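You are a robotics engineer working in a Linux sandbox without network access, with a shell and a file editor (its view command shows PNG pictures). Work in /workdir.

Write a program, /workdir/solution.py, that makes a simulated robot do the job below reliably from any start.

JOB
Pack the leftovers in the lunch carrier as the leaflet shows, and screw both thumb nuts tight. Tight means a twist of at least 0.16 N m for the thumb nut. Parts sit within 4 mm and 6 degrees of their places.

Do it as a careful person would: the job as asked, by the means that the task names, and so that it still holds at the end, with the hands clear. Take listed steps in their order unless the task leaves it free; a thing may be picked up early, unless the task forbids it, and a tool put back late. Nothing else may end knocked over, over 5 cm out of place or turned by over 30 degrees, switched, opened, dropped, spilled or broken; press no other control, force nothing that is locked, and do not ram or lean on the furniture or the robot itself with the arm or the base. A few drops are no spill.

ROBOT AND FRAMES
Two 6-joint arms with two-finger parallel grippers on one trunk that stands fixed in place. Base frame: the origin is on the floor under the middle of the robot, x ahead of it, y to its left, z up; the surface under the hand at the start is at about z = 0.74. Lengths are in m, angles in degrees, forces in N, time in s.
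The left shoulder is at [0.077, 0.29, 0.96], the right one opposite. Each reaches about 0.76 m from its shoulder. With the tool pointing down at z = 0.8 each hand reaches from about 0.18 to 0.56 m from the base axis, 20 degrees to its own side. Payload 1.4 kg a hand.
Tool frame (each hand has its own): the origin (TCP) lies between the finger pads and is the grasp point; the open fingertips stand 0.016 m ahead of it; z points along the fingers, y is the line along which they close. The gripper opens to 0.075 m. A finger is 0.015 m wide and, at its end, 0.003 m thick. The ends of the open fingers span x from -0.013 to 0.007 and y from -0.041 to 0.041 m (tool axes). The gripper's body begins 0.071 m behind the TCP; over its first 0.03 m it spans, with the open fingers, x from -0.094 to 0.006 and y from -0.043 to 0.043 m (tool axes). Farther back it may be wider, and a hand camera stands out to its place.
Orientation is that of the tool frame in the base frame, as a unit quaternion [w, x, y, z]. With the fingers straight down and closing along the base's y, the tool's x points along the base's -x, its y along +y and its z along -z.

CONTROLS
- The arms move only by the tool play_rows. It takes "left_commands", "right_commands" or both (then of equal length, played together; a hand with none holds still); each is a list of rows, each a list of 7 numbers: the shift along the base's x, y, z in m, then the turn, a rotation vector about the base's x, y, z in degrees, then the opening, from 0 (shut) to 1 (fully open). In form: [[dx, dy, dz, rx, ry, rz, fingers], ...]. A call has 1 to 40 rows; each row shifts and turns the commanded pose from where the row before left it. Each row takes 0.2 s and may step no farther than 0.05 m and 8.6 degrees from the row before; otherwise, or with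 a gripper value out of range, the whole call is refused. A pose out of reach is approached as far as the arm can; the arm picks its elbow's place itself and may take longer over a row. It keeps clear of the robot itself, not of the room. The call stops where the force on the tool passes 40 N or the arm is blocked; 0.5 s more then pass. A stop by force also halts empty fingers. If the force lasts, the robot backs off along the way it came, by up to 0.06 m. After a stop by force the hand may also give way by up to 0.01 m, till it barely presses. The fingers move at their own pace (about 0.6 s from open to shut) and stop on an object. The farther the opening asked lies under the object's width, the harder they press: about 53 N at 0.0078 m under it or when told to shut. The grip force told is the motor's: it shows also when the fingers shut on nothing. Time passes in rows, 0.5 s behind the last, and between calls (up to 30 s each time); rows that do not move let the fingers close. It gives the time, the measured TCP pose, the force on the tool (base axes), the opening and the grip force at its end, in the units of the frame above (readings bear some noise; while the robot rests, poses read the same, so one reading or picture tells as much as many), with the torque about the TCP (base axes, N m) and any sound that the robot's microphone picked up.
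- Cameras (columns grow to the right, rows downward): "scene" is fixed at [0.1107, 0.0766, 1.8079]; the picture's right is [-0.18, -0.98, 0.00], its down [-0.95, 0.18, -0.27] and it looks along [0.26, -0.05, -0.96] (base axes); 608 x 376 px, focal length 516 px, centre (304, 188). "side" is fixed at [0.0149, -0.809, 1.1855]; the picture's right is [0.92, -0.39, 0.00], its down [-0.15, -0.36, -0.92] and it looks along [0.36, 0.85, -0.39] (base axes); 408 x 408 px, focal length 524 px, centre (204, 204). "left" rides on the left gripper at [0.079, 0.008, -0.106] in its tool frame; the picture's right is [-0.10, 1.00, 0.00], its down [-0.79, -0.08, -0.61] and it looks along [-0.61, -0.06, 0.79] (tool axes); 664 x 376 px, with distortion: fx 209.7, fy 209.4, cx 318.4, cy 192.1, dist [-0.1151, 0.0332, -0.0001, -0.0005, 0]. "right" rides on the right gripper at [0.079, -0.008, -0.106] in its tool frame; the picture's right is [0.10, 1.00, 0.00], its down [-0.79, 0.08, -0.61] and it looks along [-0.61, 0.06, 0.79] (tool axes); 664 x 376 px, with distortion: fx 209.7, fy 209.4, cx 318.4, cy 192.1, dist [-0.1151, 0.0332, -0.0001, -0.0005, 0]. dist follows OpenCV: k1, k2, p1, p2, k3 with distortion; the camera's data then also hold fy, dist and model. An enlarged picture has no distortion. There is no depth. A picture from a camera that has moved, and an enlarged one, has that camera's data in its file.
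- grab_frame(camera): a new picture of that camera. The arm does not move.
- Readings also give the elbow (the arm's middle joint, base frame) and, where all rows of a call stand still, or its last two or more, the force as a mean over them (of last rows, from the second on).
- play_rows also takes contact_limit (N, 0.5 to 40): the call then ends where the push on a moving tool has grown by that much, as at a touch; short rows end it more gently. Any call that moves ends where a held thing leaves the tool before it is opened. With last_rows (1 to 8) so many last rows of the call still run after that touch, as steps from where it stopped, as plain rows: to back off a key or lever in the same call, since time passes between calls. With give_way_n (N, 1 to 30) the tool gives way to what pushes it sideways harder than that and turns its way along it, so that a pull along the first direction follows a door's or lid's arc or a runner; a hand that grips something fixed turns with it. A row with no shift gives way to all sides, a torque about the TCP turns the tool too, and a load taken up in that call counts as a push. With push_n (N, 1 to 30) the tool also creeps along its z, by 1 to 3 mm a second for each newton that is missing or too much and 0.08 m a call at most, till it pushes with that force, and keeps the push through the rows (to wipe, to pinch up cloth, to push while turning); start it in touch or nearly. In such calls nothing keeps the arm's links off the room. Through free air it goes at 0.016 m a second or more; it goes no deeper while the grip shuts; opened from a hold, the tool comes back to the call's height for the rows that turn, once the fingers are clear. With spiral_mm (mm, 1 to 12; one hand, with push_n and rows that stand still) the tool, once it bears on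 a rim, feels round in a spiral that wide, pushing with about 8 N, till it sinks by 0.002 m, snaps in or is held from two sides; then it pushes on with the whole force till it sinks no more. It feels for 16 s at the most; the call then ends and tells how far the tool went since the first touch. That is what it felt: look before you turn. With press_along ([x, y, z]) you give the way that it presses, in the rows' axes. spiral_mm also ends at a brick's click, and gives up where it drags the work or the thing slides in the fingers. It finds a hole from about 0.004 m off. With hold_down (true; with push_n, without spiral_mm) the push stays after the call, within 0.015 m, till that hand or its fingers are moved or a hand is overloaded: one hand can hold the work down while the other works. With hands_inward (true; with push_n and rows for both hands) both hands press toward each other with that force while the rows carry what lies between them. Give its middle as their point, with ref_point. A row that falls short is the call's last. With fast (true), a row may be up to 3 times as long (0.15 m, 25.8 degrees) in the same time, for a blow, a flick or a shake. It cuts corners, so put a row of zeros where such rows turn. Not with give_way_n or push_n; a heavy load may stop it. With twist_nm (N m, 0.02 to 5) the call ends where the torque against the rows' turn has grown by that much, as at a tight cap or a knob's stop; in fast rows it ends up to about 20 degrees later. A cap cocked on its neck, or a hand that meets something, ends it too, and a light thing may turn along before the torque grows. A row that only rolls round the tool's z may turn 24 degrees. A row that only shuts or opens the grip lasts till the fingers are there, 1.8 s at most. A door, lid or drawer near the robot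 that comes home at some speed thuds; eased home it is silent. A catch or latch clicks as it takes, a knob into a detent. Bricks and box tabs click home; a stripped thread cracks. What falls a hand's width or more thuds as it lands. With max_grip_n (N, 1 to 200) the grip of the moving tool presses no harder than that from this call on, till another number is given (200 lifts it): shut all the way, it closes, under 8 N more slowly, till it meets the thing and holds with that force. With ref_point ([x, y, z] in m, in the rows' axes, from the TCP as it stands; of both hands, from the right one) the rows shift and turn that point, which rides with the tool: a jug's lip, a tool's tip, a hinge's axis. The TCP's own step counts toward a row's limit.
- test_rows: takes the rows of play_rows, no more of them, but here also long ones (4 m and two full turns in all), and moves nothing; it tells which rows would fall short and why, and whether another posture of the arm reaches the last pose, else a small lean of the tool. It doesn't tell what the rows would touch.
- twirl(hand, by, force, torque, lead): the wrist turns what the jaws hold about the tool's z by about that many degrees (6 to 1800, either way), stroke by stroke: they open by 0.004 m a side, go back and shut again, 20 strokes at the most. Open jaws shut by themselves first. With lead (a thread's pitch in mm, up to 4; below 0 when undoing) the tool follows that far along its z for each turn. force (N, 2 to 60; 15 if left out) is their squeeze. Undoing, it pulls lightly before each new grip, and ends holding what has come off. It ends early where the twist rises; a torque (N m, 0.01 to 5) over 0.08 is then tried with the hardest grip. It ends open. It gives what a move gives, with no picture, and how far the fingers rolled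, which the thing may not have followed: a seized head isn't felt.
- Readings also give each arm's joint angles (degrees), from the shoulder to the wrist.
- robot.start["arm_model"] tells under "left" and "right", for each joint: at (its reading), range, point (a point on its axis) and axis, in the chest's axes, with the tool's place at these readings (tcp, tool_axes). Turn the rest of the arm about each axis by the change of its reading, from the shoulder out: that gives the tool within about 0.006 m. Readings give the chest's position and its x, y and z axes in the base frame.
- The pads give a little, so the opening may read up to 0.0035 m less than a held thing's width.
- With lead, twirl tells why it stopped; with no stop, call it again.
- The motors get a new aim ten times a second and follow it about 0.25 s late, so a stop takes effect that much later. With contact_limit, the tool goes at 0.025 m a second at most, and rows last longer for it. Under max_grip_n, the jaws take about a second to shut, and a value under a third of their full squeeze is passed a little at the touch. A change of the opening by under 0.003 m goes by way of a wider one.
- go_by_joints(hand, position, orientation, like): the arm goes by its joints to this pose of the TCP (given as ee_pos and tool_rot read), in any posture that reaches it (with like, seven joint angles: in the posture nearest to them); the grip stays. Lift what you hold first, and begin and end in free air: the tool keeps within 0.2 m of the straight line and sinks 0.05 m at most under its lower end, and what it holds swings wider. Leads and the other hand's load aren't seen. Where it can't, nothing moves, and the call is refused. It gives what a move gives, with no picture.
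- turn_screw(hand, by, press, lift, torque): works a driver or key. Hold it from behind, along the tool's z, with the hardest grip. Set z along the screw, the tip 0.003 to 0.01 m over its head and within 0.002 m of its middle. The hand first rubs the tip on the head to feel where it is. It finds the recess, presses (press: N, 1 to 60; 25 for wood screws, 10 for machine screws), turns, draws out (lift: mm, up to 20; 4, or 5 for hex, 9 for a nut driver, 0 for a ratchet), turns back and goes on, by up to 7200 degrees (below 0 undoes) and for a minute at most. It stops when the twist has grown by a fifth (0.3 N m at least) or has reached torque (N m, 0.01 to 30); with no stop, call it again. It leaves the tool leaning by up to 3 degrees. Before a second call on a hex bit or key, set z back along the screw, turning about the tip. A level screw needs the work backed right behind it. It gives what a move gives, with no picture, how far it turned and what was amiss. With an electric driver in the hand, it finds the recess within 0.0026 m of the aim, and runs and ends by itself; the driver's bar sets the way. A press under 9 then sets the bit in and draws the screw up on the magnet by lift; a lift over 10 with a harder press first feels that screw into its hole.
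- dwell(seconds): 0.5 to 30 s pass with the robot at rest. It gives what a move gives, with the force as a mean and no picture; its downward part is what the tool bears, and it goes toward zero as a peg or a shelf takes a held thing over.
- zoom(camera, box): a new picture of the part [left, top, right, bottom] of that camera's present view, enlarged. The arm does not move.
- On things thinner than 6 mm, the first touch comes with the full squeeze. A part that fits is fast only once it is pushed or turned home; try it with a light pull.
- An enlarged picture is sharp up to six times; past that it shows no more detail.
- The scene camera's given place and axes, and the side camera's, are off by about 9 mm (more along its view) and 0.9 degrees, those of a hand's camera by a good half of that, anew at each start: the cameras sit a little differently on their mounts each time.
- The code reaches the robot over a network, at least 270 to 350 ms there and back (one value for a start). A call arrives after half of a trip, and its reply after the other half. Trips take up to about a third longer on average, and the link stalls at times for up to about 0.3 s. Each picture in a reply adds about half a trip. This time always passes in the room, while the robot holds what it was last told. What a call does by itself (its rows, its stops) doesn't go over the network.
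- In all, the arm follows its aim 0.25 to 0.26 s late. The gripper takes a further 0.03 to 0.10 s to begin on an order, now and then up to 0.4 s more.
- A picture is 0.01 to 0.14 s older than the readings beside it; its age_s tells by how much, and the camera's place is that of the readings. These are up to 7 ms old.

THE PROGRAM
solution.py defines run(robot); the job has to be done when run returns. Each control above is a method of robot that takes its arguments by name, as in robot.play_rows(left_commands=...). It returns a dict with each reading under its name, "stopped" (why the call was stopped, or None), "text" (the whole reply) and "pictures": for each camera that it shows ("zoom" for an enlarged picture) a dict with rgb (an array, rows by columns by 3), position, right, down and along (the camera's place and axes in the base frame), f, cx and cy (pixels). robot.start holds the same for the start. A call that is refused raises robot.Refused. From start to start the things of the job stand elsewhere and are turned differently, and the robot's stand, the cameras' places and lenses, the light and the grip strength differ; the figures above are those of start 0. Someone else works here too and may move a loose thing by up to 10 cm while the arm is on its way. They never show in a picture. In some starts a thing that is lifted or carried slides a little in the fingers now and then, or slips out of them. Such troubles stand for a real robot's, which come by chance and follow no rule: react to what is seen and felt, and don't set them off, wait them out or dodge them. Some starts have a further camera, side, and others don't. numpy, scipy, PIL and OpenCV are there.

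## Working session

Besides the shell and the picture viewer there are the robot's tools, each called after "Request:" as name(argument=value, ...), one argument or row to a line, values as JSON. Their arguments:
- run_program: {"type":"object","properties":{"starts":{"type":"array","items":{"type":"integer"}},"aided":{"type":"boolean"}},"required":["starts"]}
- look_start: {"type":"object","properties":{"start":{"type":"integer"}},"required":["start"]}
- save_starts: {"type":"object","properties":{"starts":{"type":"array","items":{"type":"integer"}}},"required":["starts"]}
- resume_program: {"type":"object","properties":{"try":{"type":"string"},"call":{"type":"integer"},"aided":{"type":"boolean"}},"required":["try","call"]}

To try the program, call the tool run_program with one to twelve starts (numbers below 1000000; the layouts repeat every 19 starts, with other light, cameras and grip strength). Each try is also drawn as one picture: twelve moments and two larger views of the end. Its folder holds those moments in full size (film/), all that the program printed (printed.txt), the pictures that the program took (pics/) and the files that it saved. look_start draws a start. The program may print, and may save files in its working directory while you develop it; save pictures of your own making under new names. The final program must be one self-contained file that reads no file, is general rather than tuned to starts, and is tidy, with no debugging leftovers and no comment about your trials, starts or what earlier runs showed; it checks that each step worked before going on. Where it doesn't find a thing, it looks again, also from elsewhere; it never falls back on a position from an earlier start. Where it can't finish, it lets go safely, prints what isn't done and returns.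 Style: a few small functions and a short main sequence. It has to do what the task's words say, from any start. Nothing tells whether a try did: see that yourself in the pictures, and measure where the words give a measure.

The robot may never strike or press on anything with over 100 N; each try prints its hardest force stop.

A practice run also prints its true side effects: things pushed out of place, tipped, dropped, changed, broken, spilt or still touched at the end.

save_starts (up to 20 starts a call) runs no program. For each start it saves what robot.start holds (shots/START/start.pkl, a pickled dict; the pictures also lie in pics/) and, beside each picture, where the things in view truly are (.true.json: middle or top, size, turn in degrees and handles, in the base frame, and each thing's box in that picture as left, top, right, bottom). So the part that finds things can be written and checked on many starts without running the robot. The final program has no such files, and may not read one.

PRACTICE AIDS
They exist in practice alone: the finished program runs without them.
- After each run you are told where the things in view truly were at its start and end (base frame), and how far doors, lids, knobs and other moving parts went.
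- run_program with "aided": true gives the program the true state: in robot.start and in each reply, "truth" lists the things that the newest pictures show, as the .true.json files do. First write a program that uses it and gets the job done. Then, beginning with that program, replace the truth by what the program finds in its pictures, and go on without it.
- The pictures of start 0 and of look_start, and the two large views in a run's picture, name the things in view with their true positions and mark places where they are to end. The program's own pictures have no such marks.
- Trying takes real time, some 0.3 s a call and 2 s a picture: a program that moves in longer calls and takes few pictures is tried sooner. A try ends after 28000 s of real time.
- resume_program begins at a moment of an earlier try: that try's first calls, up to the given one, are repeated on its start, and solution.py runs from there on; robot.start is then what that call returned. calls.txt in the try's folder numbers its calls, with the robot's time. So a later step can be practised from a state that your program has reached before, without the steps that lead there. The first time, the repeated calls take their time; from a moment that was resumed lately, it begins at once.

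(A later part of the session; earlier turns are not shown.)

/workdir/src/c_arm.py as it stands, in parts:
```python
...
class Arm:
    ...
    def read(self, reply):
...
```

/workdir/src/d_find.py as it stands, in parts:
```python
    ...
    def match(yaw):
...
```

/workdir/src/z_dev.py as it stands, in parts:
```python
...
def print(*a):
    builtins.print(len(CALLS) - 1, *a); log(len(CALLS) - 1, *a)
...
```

```bash
cd /workdir/dev; cat > nuts.py <<'E'
import re,sys
for r in sys.argv[1:]:
    print('==',r); L=open(f'/workdir/runs/{r}/notes.txt').read()
    for b in re.split(r'\n(?=screw )',L)[1:]:
        ls=b.split('\n'); c=[l for l in ls if re.match(r'\d+ c',l)]; f=[l for l in ls if re.match(r'\d+ fwd',l)]
        fy=[re.search(r'\] (\S+) cov',l) for l in ls]; fy=[m[1] for m in fy if m]
        print(' ',ls[0][6:],'n',len(f),'stops',sum('STOP' in l for l in f),'steps',len(c),' '.join(l[l.index('c')+6:].split()[0] for l in c[-7:]),'fr',fy[:1],fy[-1:],[l[:40] for l in ls if 'Trouble' in l] or '')
E
python3 nuts.py 023_start{7,12,20,22,27,28,29,30,34,36}
```

```text
== 023_start7
  right 30 n 15 stops 0 steps 0  fr ['-96'] ['-96'] 
  left 30 n 27 stops 1 steps 7 0.15 0.17 0.18 0.23 0.24 0.32 0.45 fr ['-96'] ['-100'] 
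  right 30 n 10 stops 1 steps 2 0.29 0.54 fr ['-100'] ['-101'] 
  left 30 n 1 stops 1 steps 4 0.15 0.20 0.41 0.57 fr ['-101'] ['-101'] 
== 023_start12
  right 30 n 12 stops 0 steps 0  fr ['-95'] ['-95'] 
  left 30 n 28 stops 1 steps 13 0.21 0.23 0.16 0.27 0.27 0.37 0.48 fr ['-95'] ['-97'] 
  right 30 n 13 stops 1 steps 2 0.37 0.50 fr ['-97'] ['-99'] 
  left 30 n 1 stops 1 steps 4 0.22 0.34 0.36 0.42 fr ['-99'] ['-100'] 
== 023_start20
  right 30 n 15 stops 0 steps 0  fr ['-91'] ['-91'] 
  left 30 n 27 stops 1 steps 20 0.11 0.13 0.20 0.20 0.35 0.31 0.38 fr ['-91'] ['-93'] ['454 Trouble: the left arm was stopped: s']
  left 30 n 1 stops 1 steps 7 0.07 0.07 0.26 0.32 0.34 0.34 0.37 fr ['-94'] ['-98'] 
  right 30 n 10 stops 1 steps 2 0.36 0.44 fr ['-98'] ['-100'] 
  left 30 n 1 stops 1 steps 4 0.19 0.31 0.41 0.42 fr ['-100'] ['-101'] 
== 023_start22
  right 30 n 14 stops 0 steps 0  fr ['-92'] ['-93'] 
  left 30 n 28 stops 2 steps 24 0.21 0.30 0.34 0.23 0.32 0.40 0.42 fr ['-93'] ['-99'] ['417 Trouble: the nut is not where it was']
  left 30 n 1 stops 1 steps 5 0.02 0.07 0.20 0.30 0.46 fr ['-99'] ['-100'] 
  right 30 n 11 stops 1 steps 4 0.30 0.28 0.31 0.43 fr ['-100'] ['-104'] 
  left 30 n 1 stops 1 steps 2 0.26 0.49 fr ['-104'] ['-104'] 
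== 023_start27
  right 30 n 16 stops 0 steps 0  fr ['-90'] ['-90'] 
  left 30 n 27 stops 1 steps 4 0.10 0.36 0.40 0.48 fr ['-90'] ['-92'] 
  right 30 n 9 stops 1 steps 4 0.36 0.34 0.41 0.50 fr ['-92'] ['-95'] 
  left 30 n 1 stops 1 steps 5 0.08 0.24 0.25 0.38 0.48 fr ['-95'] ['-96'] 
== 023_start28
  right 30 n 16 stops 0 steps 0  fr ['-92'] ['-92'] 
  left 30 n 27 stops 1 steps 8 0.15 0.23 0.14 0.17 0.22 0.31 0.48 fr ['-92'] ['-93'] 
  right 30 n 8 stops 1 steps 2 0.19 0.46 fr ['-93'] ['-95'] 
  left 30 n 1 stops 1 steps 5 0.17 0.24 0.28 0.39 0.43 fr ['-95'] ['-96'] 
== 023_start29
  left 30 n 15 stops 0 steps 0  fr ['-90'] ['-90'] 
  right 30 n 28 stops 2 steps 18 0.19 0.15 0.14 0.17 0.19 0.25 0.42 fr ['-90'] ['-92'] 
  left 30 n 0 stops 0 steps 0  fr [] [] ['404 Trouble: the nut is not where it was']
  left 30 n 9 stops 1 steps 6 0.27 0.29 0.21 0.34 0.33 0.37 fr ['-92'] ['-97'] 
  right 30 n 1 stops 1 steps 7 -0.05 -0.04 0.03 0.23 0.29 0.37 0.42 fr ['-97'] ['-102'] ['465 Trouble: the nut is not where it was']
  right 30 n 1 stops 1 steps 5 0.04 0.19 0.32 0.41 0.47 fr ['-102'] ['-105'] 
== 023_start30
  right 30 n 16 stops 0 steps 0  fr ['-92'] ['-93'] 
  left 30 n 27 stops 1 steps 8 0.07 0.09 0.18 0.23 0.29 0.29 0.46 fr ['-93'] ['-98'] ['472 Trouble: the nut is not where it was']
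  left 30 n 1 stops 1 steps 3 0.13 0.29 0.47 fr ['-98'] ['-98'] 
  right 30 n 9 stops 1 steps 2 0.35 0.45 fr ['-98'] ['-100'] 
  left 30 n 1 stops 1 steps 5 0.15 0.16 0.24 0.40 0.45 fr ['-100'] ['-101'] 
== 023_start34
  right 30 n 16 stops 0 steps 0  fr ['-89'] ['-90'] 
  left 30 n 28 stops 1 steps 11 0.22 0.16 0.25 0.33 0.34 0.38 0.47 fr ['-90'] ['-94'] 
  right 30 n 9 stops 1 steps 4 0.23 0.41 0.40 0.46 fr ['-94'] ['-97'] 
  left 30 n 1 stops 1 steps 3 0.13 0.26 0.44 fr ['-97'] ['-97'] 
== 023_start36
  right 30 n 15 stops 0 steps 0  fr ['-93'] ['-93'] 
  left 30 n 27 stops 1 steps 9 0.15 0.13 0.13 0.17 0.41 0.36 0.45 fr ['-93'] ['-95'] 
  right 30 n 10 stops 1 steps 2 0.34 0.52 fr ['-95'] ['-95'] 
  left 30 n 1 stops 1 steps 6 0.12 0.24 0.23 0.25 0.29 0.42 fr ['-96'] ['-96'] 
```

View /workdir/runs/023_start22/film.png

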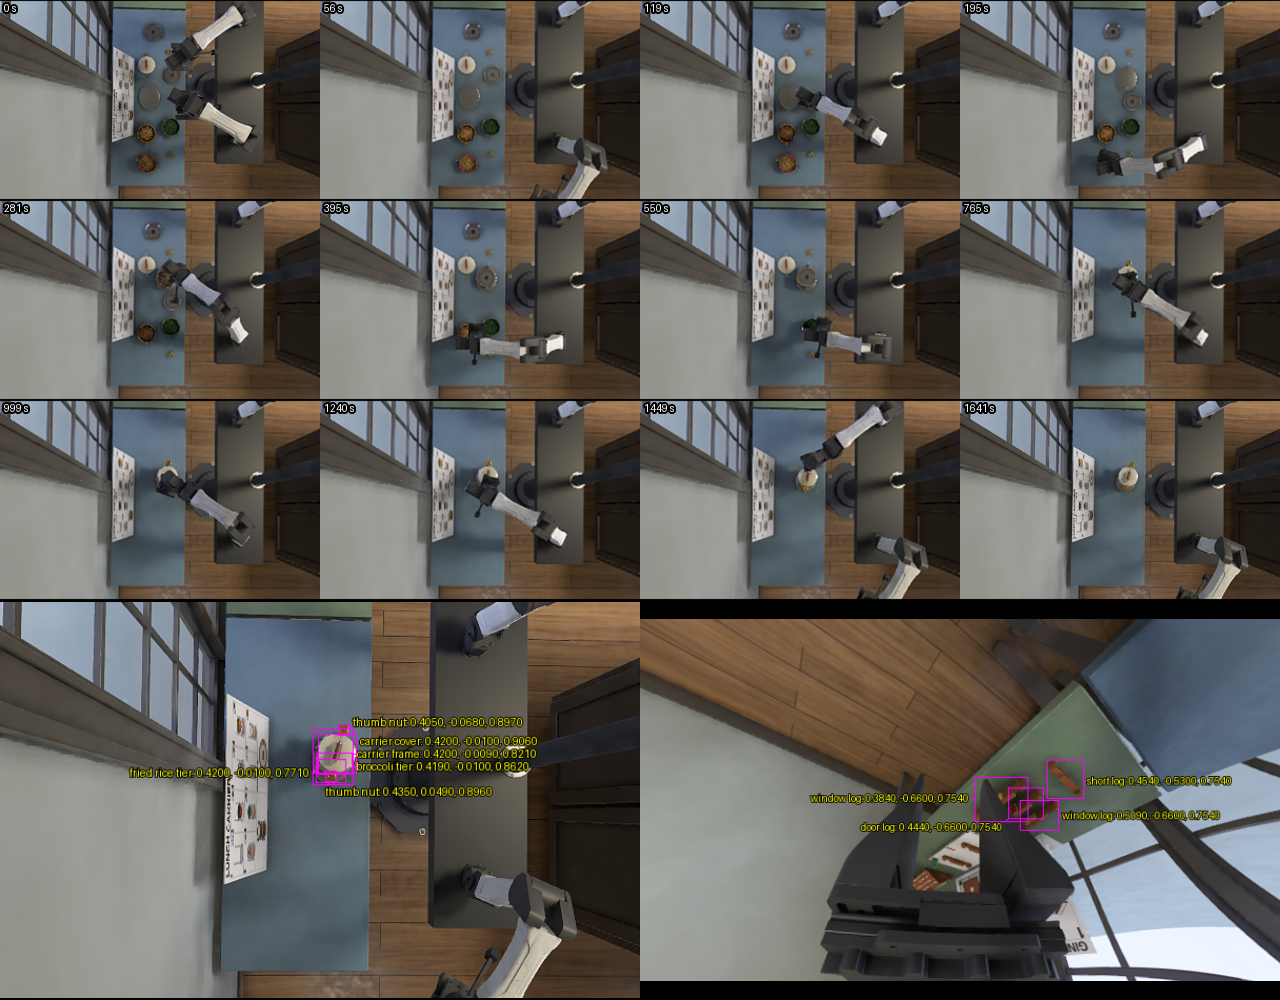

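```bash
cd /workdir/src; ls -la; cat build.sh; wc -l *.py
```

```text
total 136
drwxr-xr-x 3 agent agent  4096 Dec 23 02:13 .
drwxr-xr-x 9 agent agent  4096 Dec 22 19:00 ..
-rw-r--r-- 1 agent agent  6646 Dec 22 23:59 a_geo.py
-rw-r--r-- 1 agent agent 10861 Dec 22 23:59 b_see.py
-rwxr-xr-x 1 agent agent   120 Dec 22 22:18 build.sh
-rw-r--r-- 1 agent agent 11355 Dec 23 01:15 c_arm.py
-rw-r--r-- 1 agent agent  6276 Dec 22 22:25 d_find.py
-rw-r--r-- 1 agent agent  3885 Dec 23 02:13 e_plan.py
-rw-r--r-- 1 agent agent 17670 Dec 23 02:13 f_job.py
-rw-r--r-- 1 agent agent   867 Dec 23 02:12 g_main.py
-rwxr-xr-x 1 agent agent   127 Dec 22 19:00 mk.sh
drwxr-xr-x 2 agent agent  4096 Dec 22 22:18 old1
-rw-r--r-- 1 agent agent    31 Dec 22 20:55 x0.py
-rw-r--r-- 1 agent agent   707 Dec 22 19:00 x1.py
-rw-r--r-- 1 agent agent   822 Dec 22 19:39 x2.py
-rw-r--r-- 1 agent agent  1877 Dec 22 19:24 x3.py
-rw-r--r-- 1 agent agent  2785 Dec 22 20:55 x4.py
-rw-r--r-- 1 agent agent   585 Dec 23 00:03 x5.py
-rw-r--r-- 1 agent agent  1070 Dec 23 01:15 x6.py
-rw-r--r-- 1 agent agent  1120 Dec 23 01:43 x7.py
-rw-r--r-- 1 agent agent  2510 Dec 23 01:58 x8.py
-rw-r--r-- 1 agent agent  5382 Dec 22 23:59 z_dev.py
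-rw-r--r-- 1 agent agent   552 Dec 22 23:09 z_resume.py
#!/bin/bash
cd /workdir/src; ./mk.sh a_geo.py b_see.py c_arm.py d_find.py e_plan.py f_job.py z_dev.py "${@:-g_main.py}"
  165 a_geo.py
  209 b_see.py
  231 c_arm.py
  121 d_find.py
   80 e_plan.py
  344 f_job.py
   18 g_main.py
    1 x0.py
   13 x1.py
   16 x2.py
   22 x3.py
   42 x4.py
   16 x5.py
   27 x6.py
   27 x7.py
   57 x8.py
   80 z_dev.py
   11 z_resume.py
 1480 total
```

```bash
cd /workdir/src; cat a_geo.py b_see.py
```

```text
"""Packs a three-tier lunch carrier and screws its two thumb nuts tight."""
import copy
import itertools
from contextlib import suppress
from dataclasses import dataclass

import cv2
import numpy as np
from numpy.linalg import inv, norm
from scipy.ndimage import maximum_filter
from scipy.signal import fftconvolve
from scipy.spatial.transform import Rotation

DEG = np.pi / 180
TABLE = 0.74
ROD_X, ROD_TOP, ABOVE_RODS = 0.06, 0.163, 0.178


class Trouble(Exception):
    """A step did not work."""


# Poses are 4 x 4 matrices.

def pose(place=(0, 0, 0), turn=(0, 0, 0)):
    T = np.eye(4)
    T[:3, :3] = cv2.Rodrigues(np.array(turn, float))[0]
    T[:3, 3] = place
    return T


def turn_of(T):
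    return Rotation.from_matrix(T[:3, :3]).as_rotvec()


def yaw_of(T):
    return np.arctan2(T[1, 0], T[0, 0])


def tilt_of(T):
    return np.arccos(min(T[2, 2], 1))


def spin(yaw):
    return pose(turn=[0, 0, yaw])


def raised(T, height):
    return pose([0, 0, height]) @ T


def apply(T, points):
    return np.asarray(points, float) @ T[:3, :3].T + T[:3, 3]


def adjoint(T):
    R = T[:3, :3]
    return np.block([[R, np.cross(T[:3, 3], R.T).T], [np.zeros((3, 3)), R]])


def box(xs, ys, zs):
    return np.array(list(itertools.product(xs, ys, zs)))


def grip_at(place, heading, lean):
    """The tool pose with the fingertips at this place, pointing down and leaning toward the heading (degrees)."""
    return pose(place, [0, 0, heading * DEG]) @ pose(turn=[0, np.pi - lean * DEG, 0]) @ pose([0.001, 0, -0.009])


def spread(shift, turn):
    """Standard deviations of a pose, from millimetres and degrees."""
    return np.r_[np.ones(3) * shift / 1000, np.ones(3) * turn * DEG]


# The parts are made of cylinders, with the foot at z = 0 and the ears along x.

class Cylinder:
    def __init__(self, radius, low, high, at=pose(), rings=(), foot=True):
        self.radius, self.low, self.high, self.at = np.ones(2) * radius, low, high, at
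        self.inverse = inv(at)
        circles = [(self.radius, high)] + [(self.radius, low)] * foot + [(np.ones(2) * r, high) for r in rings]
        self.circles = [self.circle(r, z) for r, z in circles]

    @staticmethod
    def circle(r, z):
        a = np.linspace(0, 2 * np.pi, int(14 + 1300 * r[0]), endpoint=False)
        return np.c_[r[0] * np.cos(a), r[1] * np.sin(a), z + 0 * a]

    def outline(self, eye):
        """Points of the edges as seen from the eye, and beside each a second one along its edge."""
        points = list(self.circles)
        along = [np.roll(c, 1, 0) - np.roll(c, -1, 0) for c in points]
        x, y = apply(self.inverse, eye)[:2] / self.radius
        if np.hypot(x, y) > 1.02 and self.high - self.low > 0.009:
            for a in np.arctan2(y, x) + np.arccos(1 / np.hypot(x, y)) * np.array([-1, 1]):
                z = np.arange(self.low + 0.002, self.high - 0.001, 0.003)
                points.append(np.c_[np.tile(self.radius * [np.cos(a), np.sin(a)], (len(z), 1)), z])
                along.append(np.tile([0, 0, 0.003], (len(z), 1)))
        points = np.vstack(points)
        return apply(self.at, np.stack([points, points + 0.02 * np.vstack(along)], 1))

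    def hides(self, points, eye, grow):
        p = apply(self.inverse, points)
        d = apply(self.inverse, eye) - p + 1e-9
        q, v = p[:, :2] / (self.radius + grow), d[:, :2] / (self.radius + grow)
        a, b = (v * v).sum(1), (q * v).sum(1)
        root = np.sqrt(np.maximum(b * b - a * ((q * q).sum(1) - 1), 0))
        t = np.sort([(self.low - grow - p[:, 2]) / d[:, 2], (self.high + grow - p[:, 2]) / d[:, 2]], axis=0)
        return np.maximum((-b - root) / a, t[0]).clip(0) < np.minimum((-b + root) / a, t[1]).clip(None, 1)

    def distance(self, points):
        p = apply(self.inverse, points)
        side = (norm(p[:, :2] / self.radius, axis=1) - 1) * self.radius.min()
        end = np.maximum(p[:, 2] - self.high, self.low - p[:, 2])
        return np.where(end > 0, np.hypot(side.clip(0), end), side)


def pair(*size, x=ROD_X, **more):
    return [Cylinder(*size, pose([side * x, 0, 0]), **more) for side in (-1, 1)]


@dataclass(eq=False)
class Kind:
    name: str
    solids: list        # seen from above, a part is known by the top rim of the first one
    grips: list         # tool poses in the part's frame, the most wanted first
    opening: float      # of the fingers on their way to the part
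    width: float        # of the fingers when they hold it
    mass: float
    hues: tuple = None
    round: bool = False


def tier(name, hues):
    solids = [Cylinder(0.048, 0.0007, 0.044, rings=[0.0458])] + pair(0.0087, 0.029, 0.035, rings=[0.0046])
    grips = [grip_at([0, y, 0.036], 0, lean) for lean in (20, 30, 10, 40) for y in (-0.047, 0.047)]
    return Kind(name, solids, grips, 0.022, 0.004, 0.3, hues)


RED, YELLOW, GREEN = tier('red tier', (-35, 22)), tier('yellow tier', (26, 75)), tier('green tier', (85, 175))
FRAME = Kind('frame', [Cylinder((0.073, 0.056), 0, 0.0075)] + pair(0.0029, 0.008, 0.162, foot=False),
             [grip_at([-ROD_X, 0, 0.112], heading, lean) for lean in (20, 30) for heading in (80, -80, 60, -60)],
             0.045, 0.0056, 0.87)
LID = Kind('lid', [Cylinder(0.048, 0.012, 0.014, rings=[0.041]), Cylinder(0.044, 0, 0.012),
                   Cylinder(0.0085, 0.012, 0.0139, foot=False)],
           [grip_at([0, 0, 0.012], 0, lean) for lean in (10, 20, 30, 0, 40)], 0.04, 0.0164, 0.06, round=True)
COVER = Kind('cover', [Cylinder(0.048, 0, 0.0045), Cylinder(0.0074, -0.02, 0.02, pose([0, 0, 0.0363], [0, np.pi / 2, 0]))]
             + pair(0.0087, 0, 0.0055, rings=[0.0045]) + pair(0.0024, 0.0045, 0.034, x=0.023, foot=False),
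             [grip_at([0, 0, 0.029], 0, lean) for lean in (10, 20, 30, 0, 40)], 0.04, 0.014, 0.1)
NUT = Kind('nut', [Cylinder(0.0127, 0.005, 0.016, rings=[0.0032])],
           [grip_at([0, 0, 0.0115], 0, lean) for lean in (0, 10, 20, 30, 40)], 0.038, 0.024, 0.03, (20, 65), round=True)

# Corners of a finger in the tool frame, y counted outward from its pad.
FINGER = np.array([[0.0066, 0, 0.0145], [0.0066, 0.0025, 0.0145], [0.0066, 0.0073, -0.0122],
                   [0.0066, 0.0214, -0.0458], [-0.0057, 0, 0.0145], [-0.0353, 0.001, -0.02],
                   [-0.095, 0, -0.055], [0.0066, 0, -0.06], [0.0066, 0.027, -0.06], [-0.0057, 0.0025, 0.0145]])


def fingers(width):
    return [(FINGER + [0, width / 2, 0]) * [1, side, 1] for side in (-1, 1)]


def finger_outline(width):
    t = np.linspace(0.05, 0.95, 12)[:, None, None] + np.array([[0], [0.01]])
    return np.vstack([f[a] + t * (f[b] - f[a]) for f in fingers(width) for a, b in ((1, 2), (2, 3), (0, 4), (4, 5))])


# Seeing: one Kalman filter holds the poses of the parts and the errors of the arms and cameras.

def edge_field(image, blur):
    """Edges as complex numbers: the size is the contrast, the angle twice that of the gradient."""
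    smooth = cv2.GaussianBlur(image, (0, 0), blur)
    g = (cv2.Sobel(smooth, -1, 1, 0) + 1j * cv2.Sobel(smooth, -1, 0, 1)) * (max(blur, 1) / 8)
    field = (g * g).sum(2)
    return (field / np.sqrt(np.abs(field) + 1e-9)).astype(np.complex64)


def soften(contrast):
    return contrast / (np.abs(contrast) + 0.04)


def sample(image, pixels):
    return cv2.remap(image, pixels.astype(np.float32), None, cv2.INTER_LINEAR)


class Picture:
    def __init__(self, data, camera):
        self.rgb, self.camera = data['rgb'], camera
        self.size = np.array(self.rgb.shape[1::-1])
        self.focal = np.array([data['f'], data.get('fy', data['f'])])
        self.centre = np.array([data['cx'], data['cy']]) - 0.5
        self.lens = data.get('dist', (0, 0))
        self.log = np.log(self.rgb.astype(np.float32) + 25)
        self.clear = np.pad(np.ones(self.size[::-1] - 6, np.uint8), 3)
        edges = edge_field(self.log, 0.8)
        self.fields = {0: np.dstack([edges.real, edges.imag])}

    def project(self, points, view=None):
        p = apply(inv(self.camera.pose() if view is None else view), points)
        u = p[..., :2] / np.maximum(p[..., 2:], 1e-3)
        r = np.minimum((u * u).sum(-1, keepdims=True), 4)
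        return u * (1 + self.lens[0] * r + self.lens[1] * r * r) * self.focal + self.centre

    def shows(self, pixels):
        x, y = np.moveaxis(np.clip(pixels, 0, self.size - 1).astype(int), -1, 0)
        return self.clear[y, x] > 0

    def contrast(self, pixels, normals, blur=0):
        """Strength of the edges across the normals (one for each row of pixels); with a blur, their share nearby."""
        if blur not in self.fields:
            self.fields[blur] = cv2.GaussianBlur(self.fields[0] / (norm(self.fields[0], axis=2)[..., None] + 0.04), (0, 0), blur)
        field, twice = sample(self.fields[blur], pixels), (normals @ [1, 1j])[:, None] ** 2
        return field[..., 0] * twice.real + field[..., 1] * twice.imag

    def nearest_edges(self, pixels, normals, reach):
        """For each pixel the offset of the likeliest edge along its normal, and a weight."""
        steps = np.linspace(-2.5, 2.5, int(np.clip(10 * reach, 15, 61)) | 1) * reach
        e = self.contrast(pixels[:, None] + steps[:, None] * normals[:, None], normals).clip(0)
        before, here, after = e[:, :-2], e[:, 1:-1], e[:, 2:]
        bend = np.minimum(before - 2 * here + after, -1e-9)
        offsets = steps[1:-1] + (steps[1] - steps[0]) * np.clip((before - after) / bend / 2, -1, 1)
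        weights = ((here >= before) & (here > after)) * soften(here) * np.exp(-0.5 * (offsets / reach) ** 2)
        return (offsets * weights ** 3).sum(1) / ((weights ** 3).sum(1) + 1e-12), weights.max(1)


class Node:
    """A pose on a parent's, with six errors in the filter."""

    def __init__(self, world, parent, local, doubt, kind=None):
        self.world, self.kind, self.solids = world, kind, kind.solids if kind else []
        self.slot = slice(len(world.x), len(world.x) + 6)
        world.x, world.P = np.pad(world.x, (0, 6)), np.pad(world.P, (0, 6))
        self.attach(parent, local, doubt)

    def __str__(self):
        return self.kind.name

    def attach(self, parent, local, doubt):
        self.parent, self.local = parent, local
        self.forget(0, doubt)

    def forget(self, keep, doubt):
        """Keeps only a share of what is known about the errors, and adds new doubt."""
        self.world.x[self.slot] *= keep
        self.world.P[self.slot] *= keep
        self.world.P[:, self.slot] *= keep
        self.world.P[self.slot, self.slot] += np.diag(doubt ** 2)

    def offset(self):
        x = self.world.x[self.slot]
        return self.local @ pose(x[:3], x[3:])

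    def pose(self):
        return self.parent.pose() @ self.offset() if self.parent else self.offset()

    def twists(self):
        return adjoint(self.pose())

    def jacobian(self):
        J = self.parent.jacobian() if self.parent else np.zeros((6, len(self.world.x)))
        J[:, self.slot] = self.twists()
        return J


class World:
    def __init__(self):
        self.x, self.P, self.bodies = np.zeros(0), np.zeros((0, 0)), []

    def visible(self, body, picture, among=None):
        """The part of the body's outline that the picture shows, in the body's frame."""
        T, eye = body.pose(), picture.camera.pose()[:3, 3]
        edges = np.vstack([solid.outline(apply(inv(T), eye)) for solid in body.solids])
        edges = edges[picture.shows(picture.project(apply(T, edges[:, 0])))]
        for other in [body] + [b for b in (self.bodies if among is None else among) if b is not body]:
            grow, sink = (-0.0002, 0) if other is body else (0.0005, 0.004)
            back = inv(raised(other.pose(), -sink))
            for solid in other.solids:
                edges = edges[~solid.hides(apply(back @ T, edges[:, 0]), apply(back, eye), grow)]
        return edges

    def linearise(self, picture, outlines):
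        """Pixels and normals of the outlines, how the errors move the pixels, and the pixels per metre."""
        view, sway, parts = picture.camera.pose(), picture.camera.jacobian(), []
        for body, edges in outlines.items():
            points = apply(body.pose(), edges)
            pixels, ahead = np.moveaxis(picture.project(points, view), 1, 0)
            normals = (ahead - pixels)[:, ::-1] * [1, -1] / (norm(ahead - pixels, axis=1)[:, None] + 1e-12)
            slope = (picture.project(points[:, :1] + 1e-5 * np.eye(3), view) - pixels[:, None]).swapaxes(1, 2) / 1e-5
            J = np.dstack([slope, np.cross(points[:, :1], slope)]) @ (body.jacobian() - sway)
            parts.append((pixels, normals, J, norm(slope[:, 0], axis=1)))
        return [np.concatenate(column) for column in zip(*parts)]

    def guesses(self, picture, outlines, within, finest):
        """A few states that bring the outlines near edges, bred from random ones on ever sharper pictures."""
        pixels, normals, J, scale = self.linearise(picture, outlines)
        few = slice(None, None, len(pixels) // 150 + 1)
        pixels, normals, J = pixels[few], normals[few], J[few]
        root = np.linalg.cholesky(self.P + 1e-12 * np.eye(len(self.P)))
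        sway = (J @ root).reshape(-1, len(root))
        squares, ways = (a[..., :-7:-1] for a in np.linalg.eigh(sway.T @ sway / len(pixels)))
        ways = root @ ways * np.minimum(within * np.median(scale) / np.sqrt(np.abs(squares) + 1e-12), 1)
        moves = J @ ways
        sizes = np.sqrt((moves ** 2).sum(1).mean(0)) + 1e-9
        random = np.random.default_rng(0)
        z = random.normal(0, 1.4, (1500, 6))
        for blur in np.geomspace(max(sizes[0] / 2, 1.5 * finest), 1.5 * finest, 6):
            score = picture.contrast(pixels[:, None] + (moves @ z.T).swapaxes(1, 2), normals, np.ceil(blur)).mean(0)
            best = z[np.argsort(0.004 * (z * z).sum(1) * np.abs(score).max() - score)[:60]]
            z = best.repeat(12, 0) + random.normal(0, 1, (720, 6)) * np.minimum(0.8 * blur / sizes, 0.7)
        kept = [np.zeros(6)]
        for guess in best:
            if min(norm((guess - other) * sizes) for other in kept) > 2.5 * finest:
                kept.append(guess)
        return [self.x + ways @ guess for guess in kept[:4]]

    def refine(self, picture, outlines, prior, finest):
        """Draws the outlines onto the nearest edges; gives the match, the state and its covariance."""
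        for reach in np.array([3, 3, 2.5, 2, 2, 1.5, 1.5, 1, 1, 1]) * finest:
            pixels, normals, J, _ = self.linearise(picture, outlines)
            J = (J * normals[..., None]).sum(1)
            offsets, weights = picture.nearest_edges(pixels, normals, reach)
            pull = J.T * (weights / reach) ** 2 / 4
            P = np.linalg.solve(np.eye(len(prior)) + self.P @ pull @ J, self.P)
            self.x = prior + P @ pull @ (offsets + J @ (self.x - prior))
        near = pixels[:, None] + finest * np.array([[-0.5], [0], [0.5]]) * normals[:, None]
        match = soften(picture.contrast(near, normals).max(1)).mean()
        surprise = (self.x - prior) @ np.linalg.solve(self.P + 1e-12 * np.eye(len(P)), self.x - prior)
        return match - 0.002 * surprise, self.x, (P + P.T) / 2

    def fit(self, picture, outlines, least=0.3, within=0.02):
        """Fits the outlines to the picture, keeps the result if it matches well, and gives the match (0 to 1)."""
        if sum(map(len, outlines.values())) < 15:
            return 0
        prior, results = self.x, []
        finest = max(0.0003 * np.median(self.linearise(picture, outlines)[3]), 0.8)
        for self.x in self.guesses(picture, outlines, within, finest):
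            results.append(self.refine(picture, outlines, prior, finest))
        match, x, P = max(results, key=lambda result: result[0])
        self.x, self.P = (x, P) if match >= least else (prior, self.P)
        return match

    def observe(self, picture, bodies, among=None, **options):
        return self.fit(picture, {body: self.visible(body, picture, among) for body in bodies}, **options)

    def track(self, picture, bodies, doubts):
        """Whether the bodies are seen, when the first has moved a little or else somewhat more."""
        for doubt, least in zip(doubts, (0.6, 0.5)):
            bodies[0].forget(1, doubt)
            if self.observe(picture, bodies, least=least) >= least:
                return True
        return False


class Camera(Node):
    def __init__(self, world, robot, name, tool=None):
        data = robot.start['pictures'][name]
        view = pose(data['position'])
        view[:3, :3] = Rotation.from_matrix(np.c_[data['right'], data['down'], data['along']]).as_matrix()
        if tool:
            super().__init__(world, tool, inv(tool.pose()) @ view, spread(4, 0.4))
        else:
            super().__init__(world, None, view, spread([6, 6, 10], 0.6))
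        self.robot, self.name, self.whole = robot, name, Picture(data, self)

    def shoot(self, points=None):
        """A new picture, enlarged to what it has to show."""
        if points is None:
            return Picture(self.robot.grab_frame(camera=self.name)['pictures'][self.name], self)
        size = self.whole.size
        pixels = np.clip(self.whole.project(points).reshape(-1, 2), 0, size)
        half = size * np.clip((np.ptp(pixels, axis=0) / size).max() + 0.05, 0.25, 0.998) / 2
        middle = np.clip((pixels.min(0) + pixels.max(0)) / 2, half + 0.1, size - half - 0.1)
        box = np.r_[middle - half, middle + half].tolist()
        return Picture(self.robot.zoom(camera=self.name, box=box)['pictures']['zoom'], self)
```

```bash
cd /workdir/src; cat c_arm.py d_find.py
```

```text
# Moving: the arms are soft and sticky, so each move is read back and corrected.

JOINTS = [0, 1, 3, 4, 5, 6]
FRICTION = np.array([0.46, 0.92, 0.68, 0.62, 0.55, 0.72]) * DEG
QUIVER = FRICTION * [1, 1, -1, 1, 0.8, 0.65]
STIFFNESS = np.array([80, 80, 80, 12, 12, 11])
CLEAR = 0.97
FLEX = spread(1.5, 0.4)


class Linkage(Node):
    """The chain from the shoulder to the tool; its errors are the zeros of the joints."""

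    def __init__(self, world, start, hand):
        model, chest = start['arm_model'][hand], pose(start['chest position'])
        chest[:3, :3] = np.transpose(start['chest axes'])
        shoulder = pose(model['point'][0])
        self.zero, self.limits = (np.array(model[key])[JOINTS] * DEG for key in ('at', 'range'))
        self.pivots = apply(inv(shoulder), model['point'])[JOINTS]
        axes = np.array(model['axis'])[JOINTS]
        self.axes = axes / norm(axes, axis=1)[:, None]
        self.tool = inv(shoulder) @ pose(model['tcp'], turn_of(np.transpose(model['tool_axes'])))
        self.mount, self.q = chest @ shoulder, self.zero
        super().__init__(world, Node(world, None, self.mount, spread(4, 0.8)), None, np.full(6, 1.5 * DEG))

    def forward(self, q):
        """The tool's pose from the shoulder, and the twists of the joints."""
        T, axes, pivots = np.eye(4), [], []
        for pivot, axis, angle in zip(self.pivots, self.axes, q - self.zero):
            axes.append(T[:3, :3] @ axis)
            pivots.append(apply(T, pivot))
            link = pose(turn=axis * angle)
            link[:3, 3] = pivot - link[:3, :3] @ pivot
            T = T @ link
        return T @ self.tool, np.c_[np.cross(pivots, axes), axes].T

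    def inverse(self, goal, q=None):
        """Joint angles for a pose from the shoulder, or None if the arm is too short."""
        if q is None:
            _, bearing, _, heading, _, _ = polar(goal)
            q = np.r_[bearing * self.axes[0, 2], self.zero[1:5], -heading * self.axes[0, 2]]
        for _ in range(30):
            T, J = self.forward(q)
            J[:3] += np.cross(J[3:].T, T[:3, 3]).T
            error = np.r_[goal[:3, 3] - T[:3, 3], turn_of(goal @ inv(T))]
            if np.abs(error).max() < 2e-5:
                return q
            step = np.linalg.solve(J.T @ J + 1e-6 * np.eye(6), J.T @ error)
            q = q + step * min(1, 0.4 / np.abs(step).max())
        return None

    def offset(self):
        return self.forward(self.q + self.world.x[self.slot])[0]

    def twists(self):
        return adjoint(self.parent.pose()) @ self.forward(self.q + self.world.x[self.slot])[1]


def polar(T):
    """A tool pose as radius, bearing, height, heading from the bearing, side lean and lean."""
    bearing = np.arctan2(T[1, 3], T[0, 3])
    angles = Rotation.from_matrix((spin(-bearing) @ T @ pose(turn=[0, np.pi, 0]))[:3, :3]).as_euler('ZXY')
    return np.r_[np.hypot(T[0, 3], T[1, 3]), bearing, T[2, 3], angles]


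def from_polar(v):
    hand = pose([v[0], 0, v[2]], Rotation.from_euler('ZXY', v[3:]).as_rotvec())
    return spin(v[1]) @ hand @ pose(turn=[0, np.pi, 0])


class Arm:
    def __init__(self, world, robot, hand):
        self.world, self.robot, self.hand = world, robot, hand
        self.side = 1 if hand == 'left' else -1
        self.links = Linkage(world, robot.start, hand)
        self.tool = Node(world, self.links, np.eye(4), FLEX)
        self.read(robot.start)
        self.camera = Camera(world, robot, hand, self.tool)
        self.command, self.bias, self.opening = self.links.q, np.zeros(6), 0.075
        self.load, self.idle_twists = None, []

    def read(self, reply):
        w, x, y, z = reply[self.hand + '_tool_rot']
        T = pose(reply[self.hand + '_ee_pos'], Rotation.from_quat([x, y, z, w]).as_rotvec())
        angles = np.array(reply[self.hand + '_joint angles'])[JOINTS] * DEG
        q = self.links.inverse(inv(self.links.mount) @ T, angles)
        q = angles if q is None else (q + angles) / 2
        keep = np.exp(-0.01 - norm(q - self.links.q) ** 2)
        self.tool.forget(keep, FLEX * np.sqrt(1 - keep ** 2))
        self.links.q, self.width, self.twist = q, reply[self.hand + '_width'], reply[self.hand + '_ft_torque'][2]

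    def solve(self, goal):
        """The readings at which the tool is truly at the goal, or None."""
        q = self.links.inverse(inv(self.links.parent.pose()) @ goal @ inv(self.tool.offset()))
        return None if q is None else q - self.world.x[self.links.slot]

    def reach(self, goal):
        q = self.solve(goal)
        if q is None or np.abs(q - np.clip(q, *self.links.limits.T)).max() > 1 * DEG:
            raise Trouble(f'the {self.hand} arm does not reach')
        return q

    def learn(self, error):
        """Keeps track of how far the joints stay off their command."""
        self.bias = np.clip(self.bias + error, -2.5 * DEG, 2.5 * DEG)

    def margin(self, goal, bend=20 * DEG):
        """How far the joints stay from their limits, and the elbow from its least bend, at the goal."""
        q = self.solve(goal)
        if q is None:
            return -np.pi
        return min((q - self.links.limits[:, 0]).min(), (self.links.limits[:, 1] - q).min(), q[2] - bend)

    def nearest(self, goal):
        """The goal, drawn toward the shoulder as far as the arm needs to reach it."""
        inward = (self.links.mount - goal)[:3, 3] * [1, 1, 0]
        options = (pose(inward * share) @ goal for share in np.arange(0, 0.4, 0.02))
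        return next((T for T in options if self.margin(T) > 3 * DEG), goal)

    def play(self, path, **options):
        """Commands a path of joint angles; tells whether it was played to its end."""
        poses = [self.links.mount @ self.links.forward(q)[0] for q in [self.command, *path]]
        rows = []
        for a, b in zip(poses, poses[1:]):
            shift, turn = b[:3, 3] - a[:3, 3], turn_of(b @ inv(a)) / DEG
            count = int(max(norm(shift) / 0.049, norm(turn) / 8.5)) + 1
            rows += [np.r_[shift / count, turn / count, self.opening / 0.075].tolist()] * count
        self.command = path[-1]
        for first in range(0, len(rows), 40):
            reply = self.robot.play_rows(**{self.hand + '_commands': rows[first:first + 40]}, **options)
            self.read(reply)
            if reply['stopped']:
                self.command = self.links.q
                if 'twist_nm' in options and 'torque grew' in reply['stopped']:
                    return False
                raise Trouble(f"the {self.hand} arm was stopped: {reply['stopped']}")
        return True

    def droop(self, q):
        """How far the joints give under the load."""
        if not self.load:
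            return np.zeros(6)
        T, J = self.links.forward(q)
        weight = [0, 0, -9.81 * self.load.kind.mass]
        return J.T @ np.r_[weight, np.cross(apply(T @ self.load.offset(), [0, 0, 0.012]), weight)] / STIFFNESS

    def route(self, a, b, shares):
        """Poses on an arc round the shoulder, bent inward as far as hand and load need to pass the leaflet."""
        points = np.vstack([HAND, *fingers(self.opening)] + ([apply(inv(self.tool.pose()), extent(self.load))] if self.load else []))
        for bend in np.linspace(0, 0.4, 9) * a[0] * abs(b[1] - a[1]):
            poses = [from_polar(a + share * (b - a) - np.eye(6)[0] * bend * np.sin(np.pi * share)) for share in shares]
            rooms = [self.world.room(apply(self.links.mount @ T, points)) for T in poses]
            if min(rooms) > min(rooms[0], rooms[-1], 0.03) - 0.005:
                break
        return poses

    def move(self, goal, speed=0.18, quiver=False, borne=True):
        """Moves to the goal. A quiver, which dies away at the end, keeps the joints from sticking short of it."""
        target = self.reach(goal)
        A, B = (self.links.forward(q)[0] for q in (self.command, target + self.bias - self.droop(target) * borne))
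        a, b = polar(A), polar(B)
        if self.load:
            speed = min(speed, 0.04 / self.load.kind.mass)
        count = int(max(norm(B[:3, 3] - A[:3, 3]) / speed * 5, norm((b - a)[[1, 3, 4, 5]]) / DEG / 6)) + 2
        path = [self.command]
        for T in self.route(a, b, (1 - np.cos(np.pi * np.arange(count + 1) / count)) / 2)[1:]:
            q = self.links.inverse(T, path[-1])
            path.append(path[-1] if q is None else q)
        path = np.array(path[1:] + path[-1:] * 10 * quiver)
        if quiver:
            left = np.arange(len(path))[::-1, None]
            path += (-1) ** left * np.interp(left, [0, 1, 10], [0, 0.6, 2.2]) * QUIVER
        self.play(np.clip(path, *(self.links.limits + [0.3 * DEG, -0.3 * DEG]).T))
        return target - self.links.q

    def settle(self, goal, within=0.0015, speed=0.08):
        """Comes to rest at the goal in free air."""
        for _ in range(4):
            self.learn(0.7 * self.move(goal, speed, quiver=True))
            error = inv(goal) @ self.tool.pose()
            if norm(error[:3, 3]) + 0.05 * norm(turn_of(error)) < within:
                break

    def swing(self, goals, opening, rest=0, **options):
        """Sets the fingers, follows the goals with each joint led by its friction, and rests for some rows."""
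        path = np.array([self.reach(goal) for goal in goals])
        steps = np.diff(path, axis=0)
        path = list(path[1:] + self.bias + FRICTION * np.tanh(50 * steps / np.abs(steps).max()))
        self.opening = opening
        return self.play([self.command] * 2 + path + path[-1:] * rest, **options)

    def grip(self, opening, force=200):
        self.opening = opening
        self.play([self.command] * 2, max_grip_n=force)

    def holds(self, body):
        return self.opening == 0 and abs(self.width - body.kind.width) < 0.0028

    def travel(self, goal, height=CLEAR):
        """Up, across at this height or more, and to a stop over the goal."""
        here = self.tool.pose()
        if here[2, 3] < height - 0.01:
            self.move(self.nearest(raised(here, height - here[2, 3])))
        self.move(self.nearest(raised(goal, max(height - goal[2, 3], 0))))

    def park(self):
        rest = grip_at([0.15, self.side * 0.53, CLEAR], self.side * 60, 10)
        if norm((rest - self.tool.pose())[:3, 3]) > 0.06:
            self.travel(rest)

    def shoot(self, bodies=None):
        """A picture of the hand camera, with the gripper blanked out."""
        picture = self.camera.shoot(bodies and np.vstack([extent(body) for body in bodies]))
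        palm = box((-0.09, 0.014), (-0.07, 0.07), (-0.052, -0.07))
        pieces = [f[list(corners)] for f in fingers(self.width) for corners in ((0, 1, 2, 4, 5, 7), range(2, 4), (2, 3, 5, 6, 7, 8))]
        for corners in pieces + [palm]:
            hull = cv2.convexHull(picture.project(apply(self.tool.pose(), corners)).astype(np.int32))
            cv2.fillPoly(picture.clear, [hull], 0)
            cv2.polylines(picture.clear, [hull], True, 0, int(picture.focal[0] / 50) + 2)
        return picture

    def find_fingers(self):
        """Learns from the outline of the fingers how the camera sits on the hand."""
        edges = finger_outline(self.width)
        return self.world.fit(self.camera.shoot(apply(self.tool.pose(), edges)), {self.tool: edges})


def extent(body):
    return apply(body.pose(), np.vstack([apply(s.at, c) for s in body.solids for c in s.circles]))


# Finding: rims are sought in the picture as it would look from straight above.

GRID = np.stack(np.meshgrid(np.arange(0.18, 0.72, 0.001), np.arange(-0.53, 0.6, 0.001), indexing='ij'), -1)
LEAST_MATCH = {FRAME: 0.35, NUT: 0.6}
UNSEEN = pose([0, 0, -10])
ON_TABLE = spread([30, 30, 0.2], [0.1, 0.1, 5])


def rim_places(picture, solid):
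    """The likeliest poses on the table for a body with this top rim."""
    pixels = picture.project(np.dstack([GRID, np.full(GRID.shape[:2], TABLE + solid.high)]))
    field = soften(edge_field(sample(picture.log, pixels), 1.2)) * picture.shows(pixels)
    yaws = np.arange(0, np.pi, 12 * DEG if np.ptp(solid.radius) else np.pi)
    scores, half = [], int(solid.radius[0] * 1000) + 5
    for yaw in yaws:
        z = (np.arange(-half, half + 1)[:, None] + 1j * np.arange(-half, half + 1)) / 1000 / np.exp(1j * yaw) + 1e-9
        u, v = z.real / solid.radius[0], z.imag / solid.radius[1]
        ring = np.exp(-0.5 * ((np.hypot(u, v) - 1) * solid.radius[1] / 0.0008) ** 2)
        normal = np.angle(u / solid.radius[0] + 1j * v / solid.radius[1]) + yaw
        scores.append(-fftconvolve(field, ring * np.exp(2j * normal) / ring.sum(), 'same').real)
    best = np.max(scores, axis=0)
    peaks = np.argwhere((best == maximum_filter(best, 25)) & (best > 0.2))
    peaks = sorted(map(tuple, peaks), key=lambda peak: -best[peak])[:8]
    return [pose([*GRID[peak], TABLE], [0, 0, yaws[np.argmax([s[peak] for s in scores])]]) for peak in peaks]


def colour_fits(picture, kind, T):
    if not kind.hues:
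        return True
    ring = apply(T, Cylinder.circle([0.009] * 2, 0.016) if kind is NUT else Cylinder.circle([0.046] * 2, 0.038))
    far_side = ring[(ring - T[:3, 3])[:, :2] @ (T - picture.camera.pose())[:2, 3] >= 0]
    colour = np.median(sample(picture.rgb, picture.project(far_side)[None]), axis=1, keepdims=True)
    hue, saturation, _ = cv2.cvtColor(np.float32(colour / 255), cv2.COLOR_RGB2HSV)[0, 0]
    low, high = kind.hues
    return (hue - low) % 360 < high - low and saturation > 0.2


def best_yaw(trial, body, picture):
    def match(yaw):
        body.local = start @ spin(yaw)
        edges = trial.visible(body, picture)
        edges = edges[norm(edges[:, 0, :2], axis=1) > 0.05]
        if len(edges) < 10:
            return 0
        pixels, normals, _, _ = trial.linearise(picture, {body: edges})
        return picture.contrast(pixels[:, None], normals, 1).sum() / (len(edges) + 30)

    start = body.local
    coarse = max(np.arange(0, 180, 3) * DEG, key=match)
    return start @ spin(max(coarse + np.arange(-1, 2) * DEG, key=match))


def sightings(picture, kind, taken):
    """Match, pose and picture for each free place where the picture may show a body of this shape."""
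    for T in rim_places(picture, kind.solids[0]):
        rim = picture.project(apply(T, kind.solids[0].circles[0]))
        if picture.shows(rim).mean() < 0.8 or overlaps(kind, T, taken):
            continue
        trial, view = World(), copy.copy(picture)
        view.camera = Node(trial, None, picture.camera.pose(), spread(0, 0))
        body = Node(trial, None, T, spread([3, 3, 0.2], [0.1, 0.1, 4]), kind)
        if not kind.round:
            body.solids = kind.solids[:1]
            if trial.observe(view, [body], least=0) < LEAST_MATCH.get(kind, 0.45) - 0.1:
                continue
            body.attach(None, body.pose(), spread([1, 1, 0.2], [0.1, 0.1, 2]))
            body.solids = kind.solids
            body.local = best_yaw(trial, body, view)
        match = trial.observe(view, [body], least=0)
        if match > LEAST_MATCH.get(kind, 0.45):
            yield match * picture.shows(picture.project(extent(body))).mean() ** 2, body.pose(), picture


def find_leaflet(picture, frame):
    """The middle of the foot of the leaflet, which leans back somewhere behind the frame."""
    corners = np.array([[0, -0.21, 0], [0, 0.21, 0], [0.068, 0.21, 0.296], [0.068, -0.21, 0.296]])
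    sides = np.roll(corners, -1, 0) - corners
    edges = (corners + np.linspace(0.02, 0.98, 30)[:, None, None] * sides).reshape(-1, 3)
    places = frame[:3, 3] + box(np.arange(0.05, 0.2, 0.003), np.arange(-0.15, 0.15, 0.003), [0])
    along = picture.project(places.mean(0) + edges + np.tile(sides, (30, 1)) / 100) - picture.project(places.mean(0) + edges)
    normals = along[:, ::-1] * [1, -1] / norm(along, axis=1)[:, None]
    return places[picture.contrast(picture.project(edges[:, None] + places), normals, 1.5).sum(0).argmax()]


def clearance(points, bodies):
    """The least distance from the points to the bodies."""
    return min([solid.distance(apply(inv(body.pose()), points)).min() for body in bodies for solid in body.solids] + [1])


def gap(kind, T, bodies):
    """The room between the bodies and the footprint of a body of this kind at T."""
    points = np.vstack([apply(T @ s.at, s.circles[0][::2] * share) for s in kind.solids for share in ([1, 1, 1], [0.5, 0.5, 1])])
    return min(clearance(points * [1, 1, 0] + [0, 0, TABLE + z], bodies) for z in (0.004, 0.013, 0.032))


def overlaps(kind, T, bodies):
    return clearance([T[:3, 3] + [0, 0, 0.005]], bodies) < kind.solids[0].radius.min() - 0.01


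def locate(world, pictures, bodies):
    """Seeks the bodies on the table and gives those that were not found."""
    for body in bodies:
        body.attach(None, UNSEEN, ON_TABLE)
    taken, seen, found = [body for body in world.bodies if body not in bodies], {}, {}
    for body in bodies:
        if body.kind not in seen:
            seen[body.kind] = [s for picture in pictures for s in sightings(picture, body.kind, taken)]
        for _, T, picture in sorted(seen[body.kind], key=lambda s: -s[0]):
            if colour_fits(picture, body.kind, T) and not overlaps(body.kind, T, taken):
                body.attach(None, T, ON_TABLE)
                taken.append(body)
                found[body] = picture
                break
    outlines = {body: world.visible(body, picture, taken) for body, picture in found.items()}
    for picture in pictures:
        world.fit(picture, {b: outlines[b] for b in found if found[b] is picture}, least=0, within=0.001)
    for body in found:
        body.forget(1, spread([1, 1, 0], [0, 0, 3]))
    return [body for body in bodies if body not in found]
```

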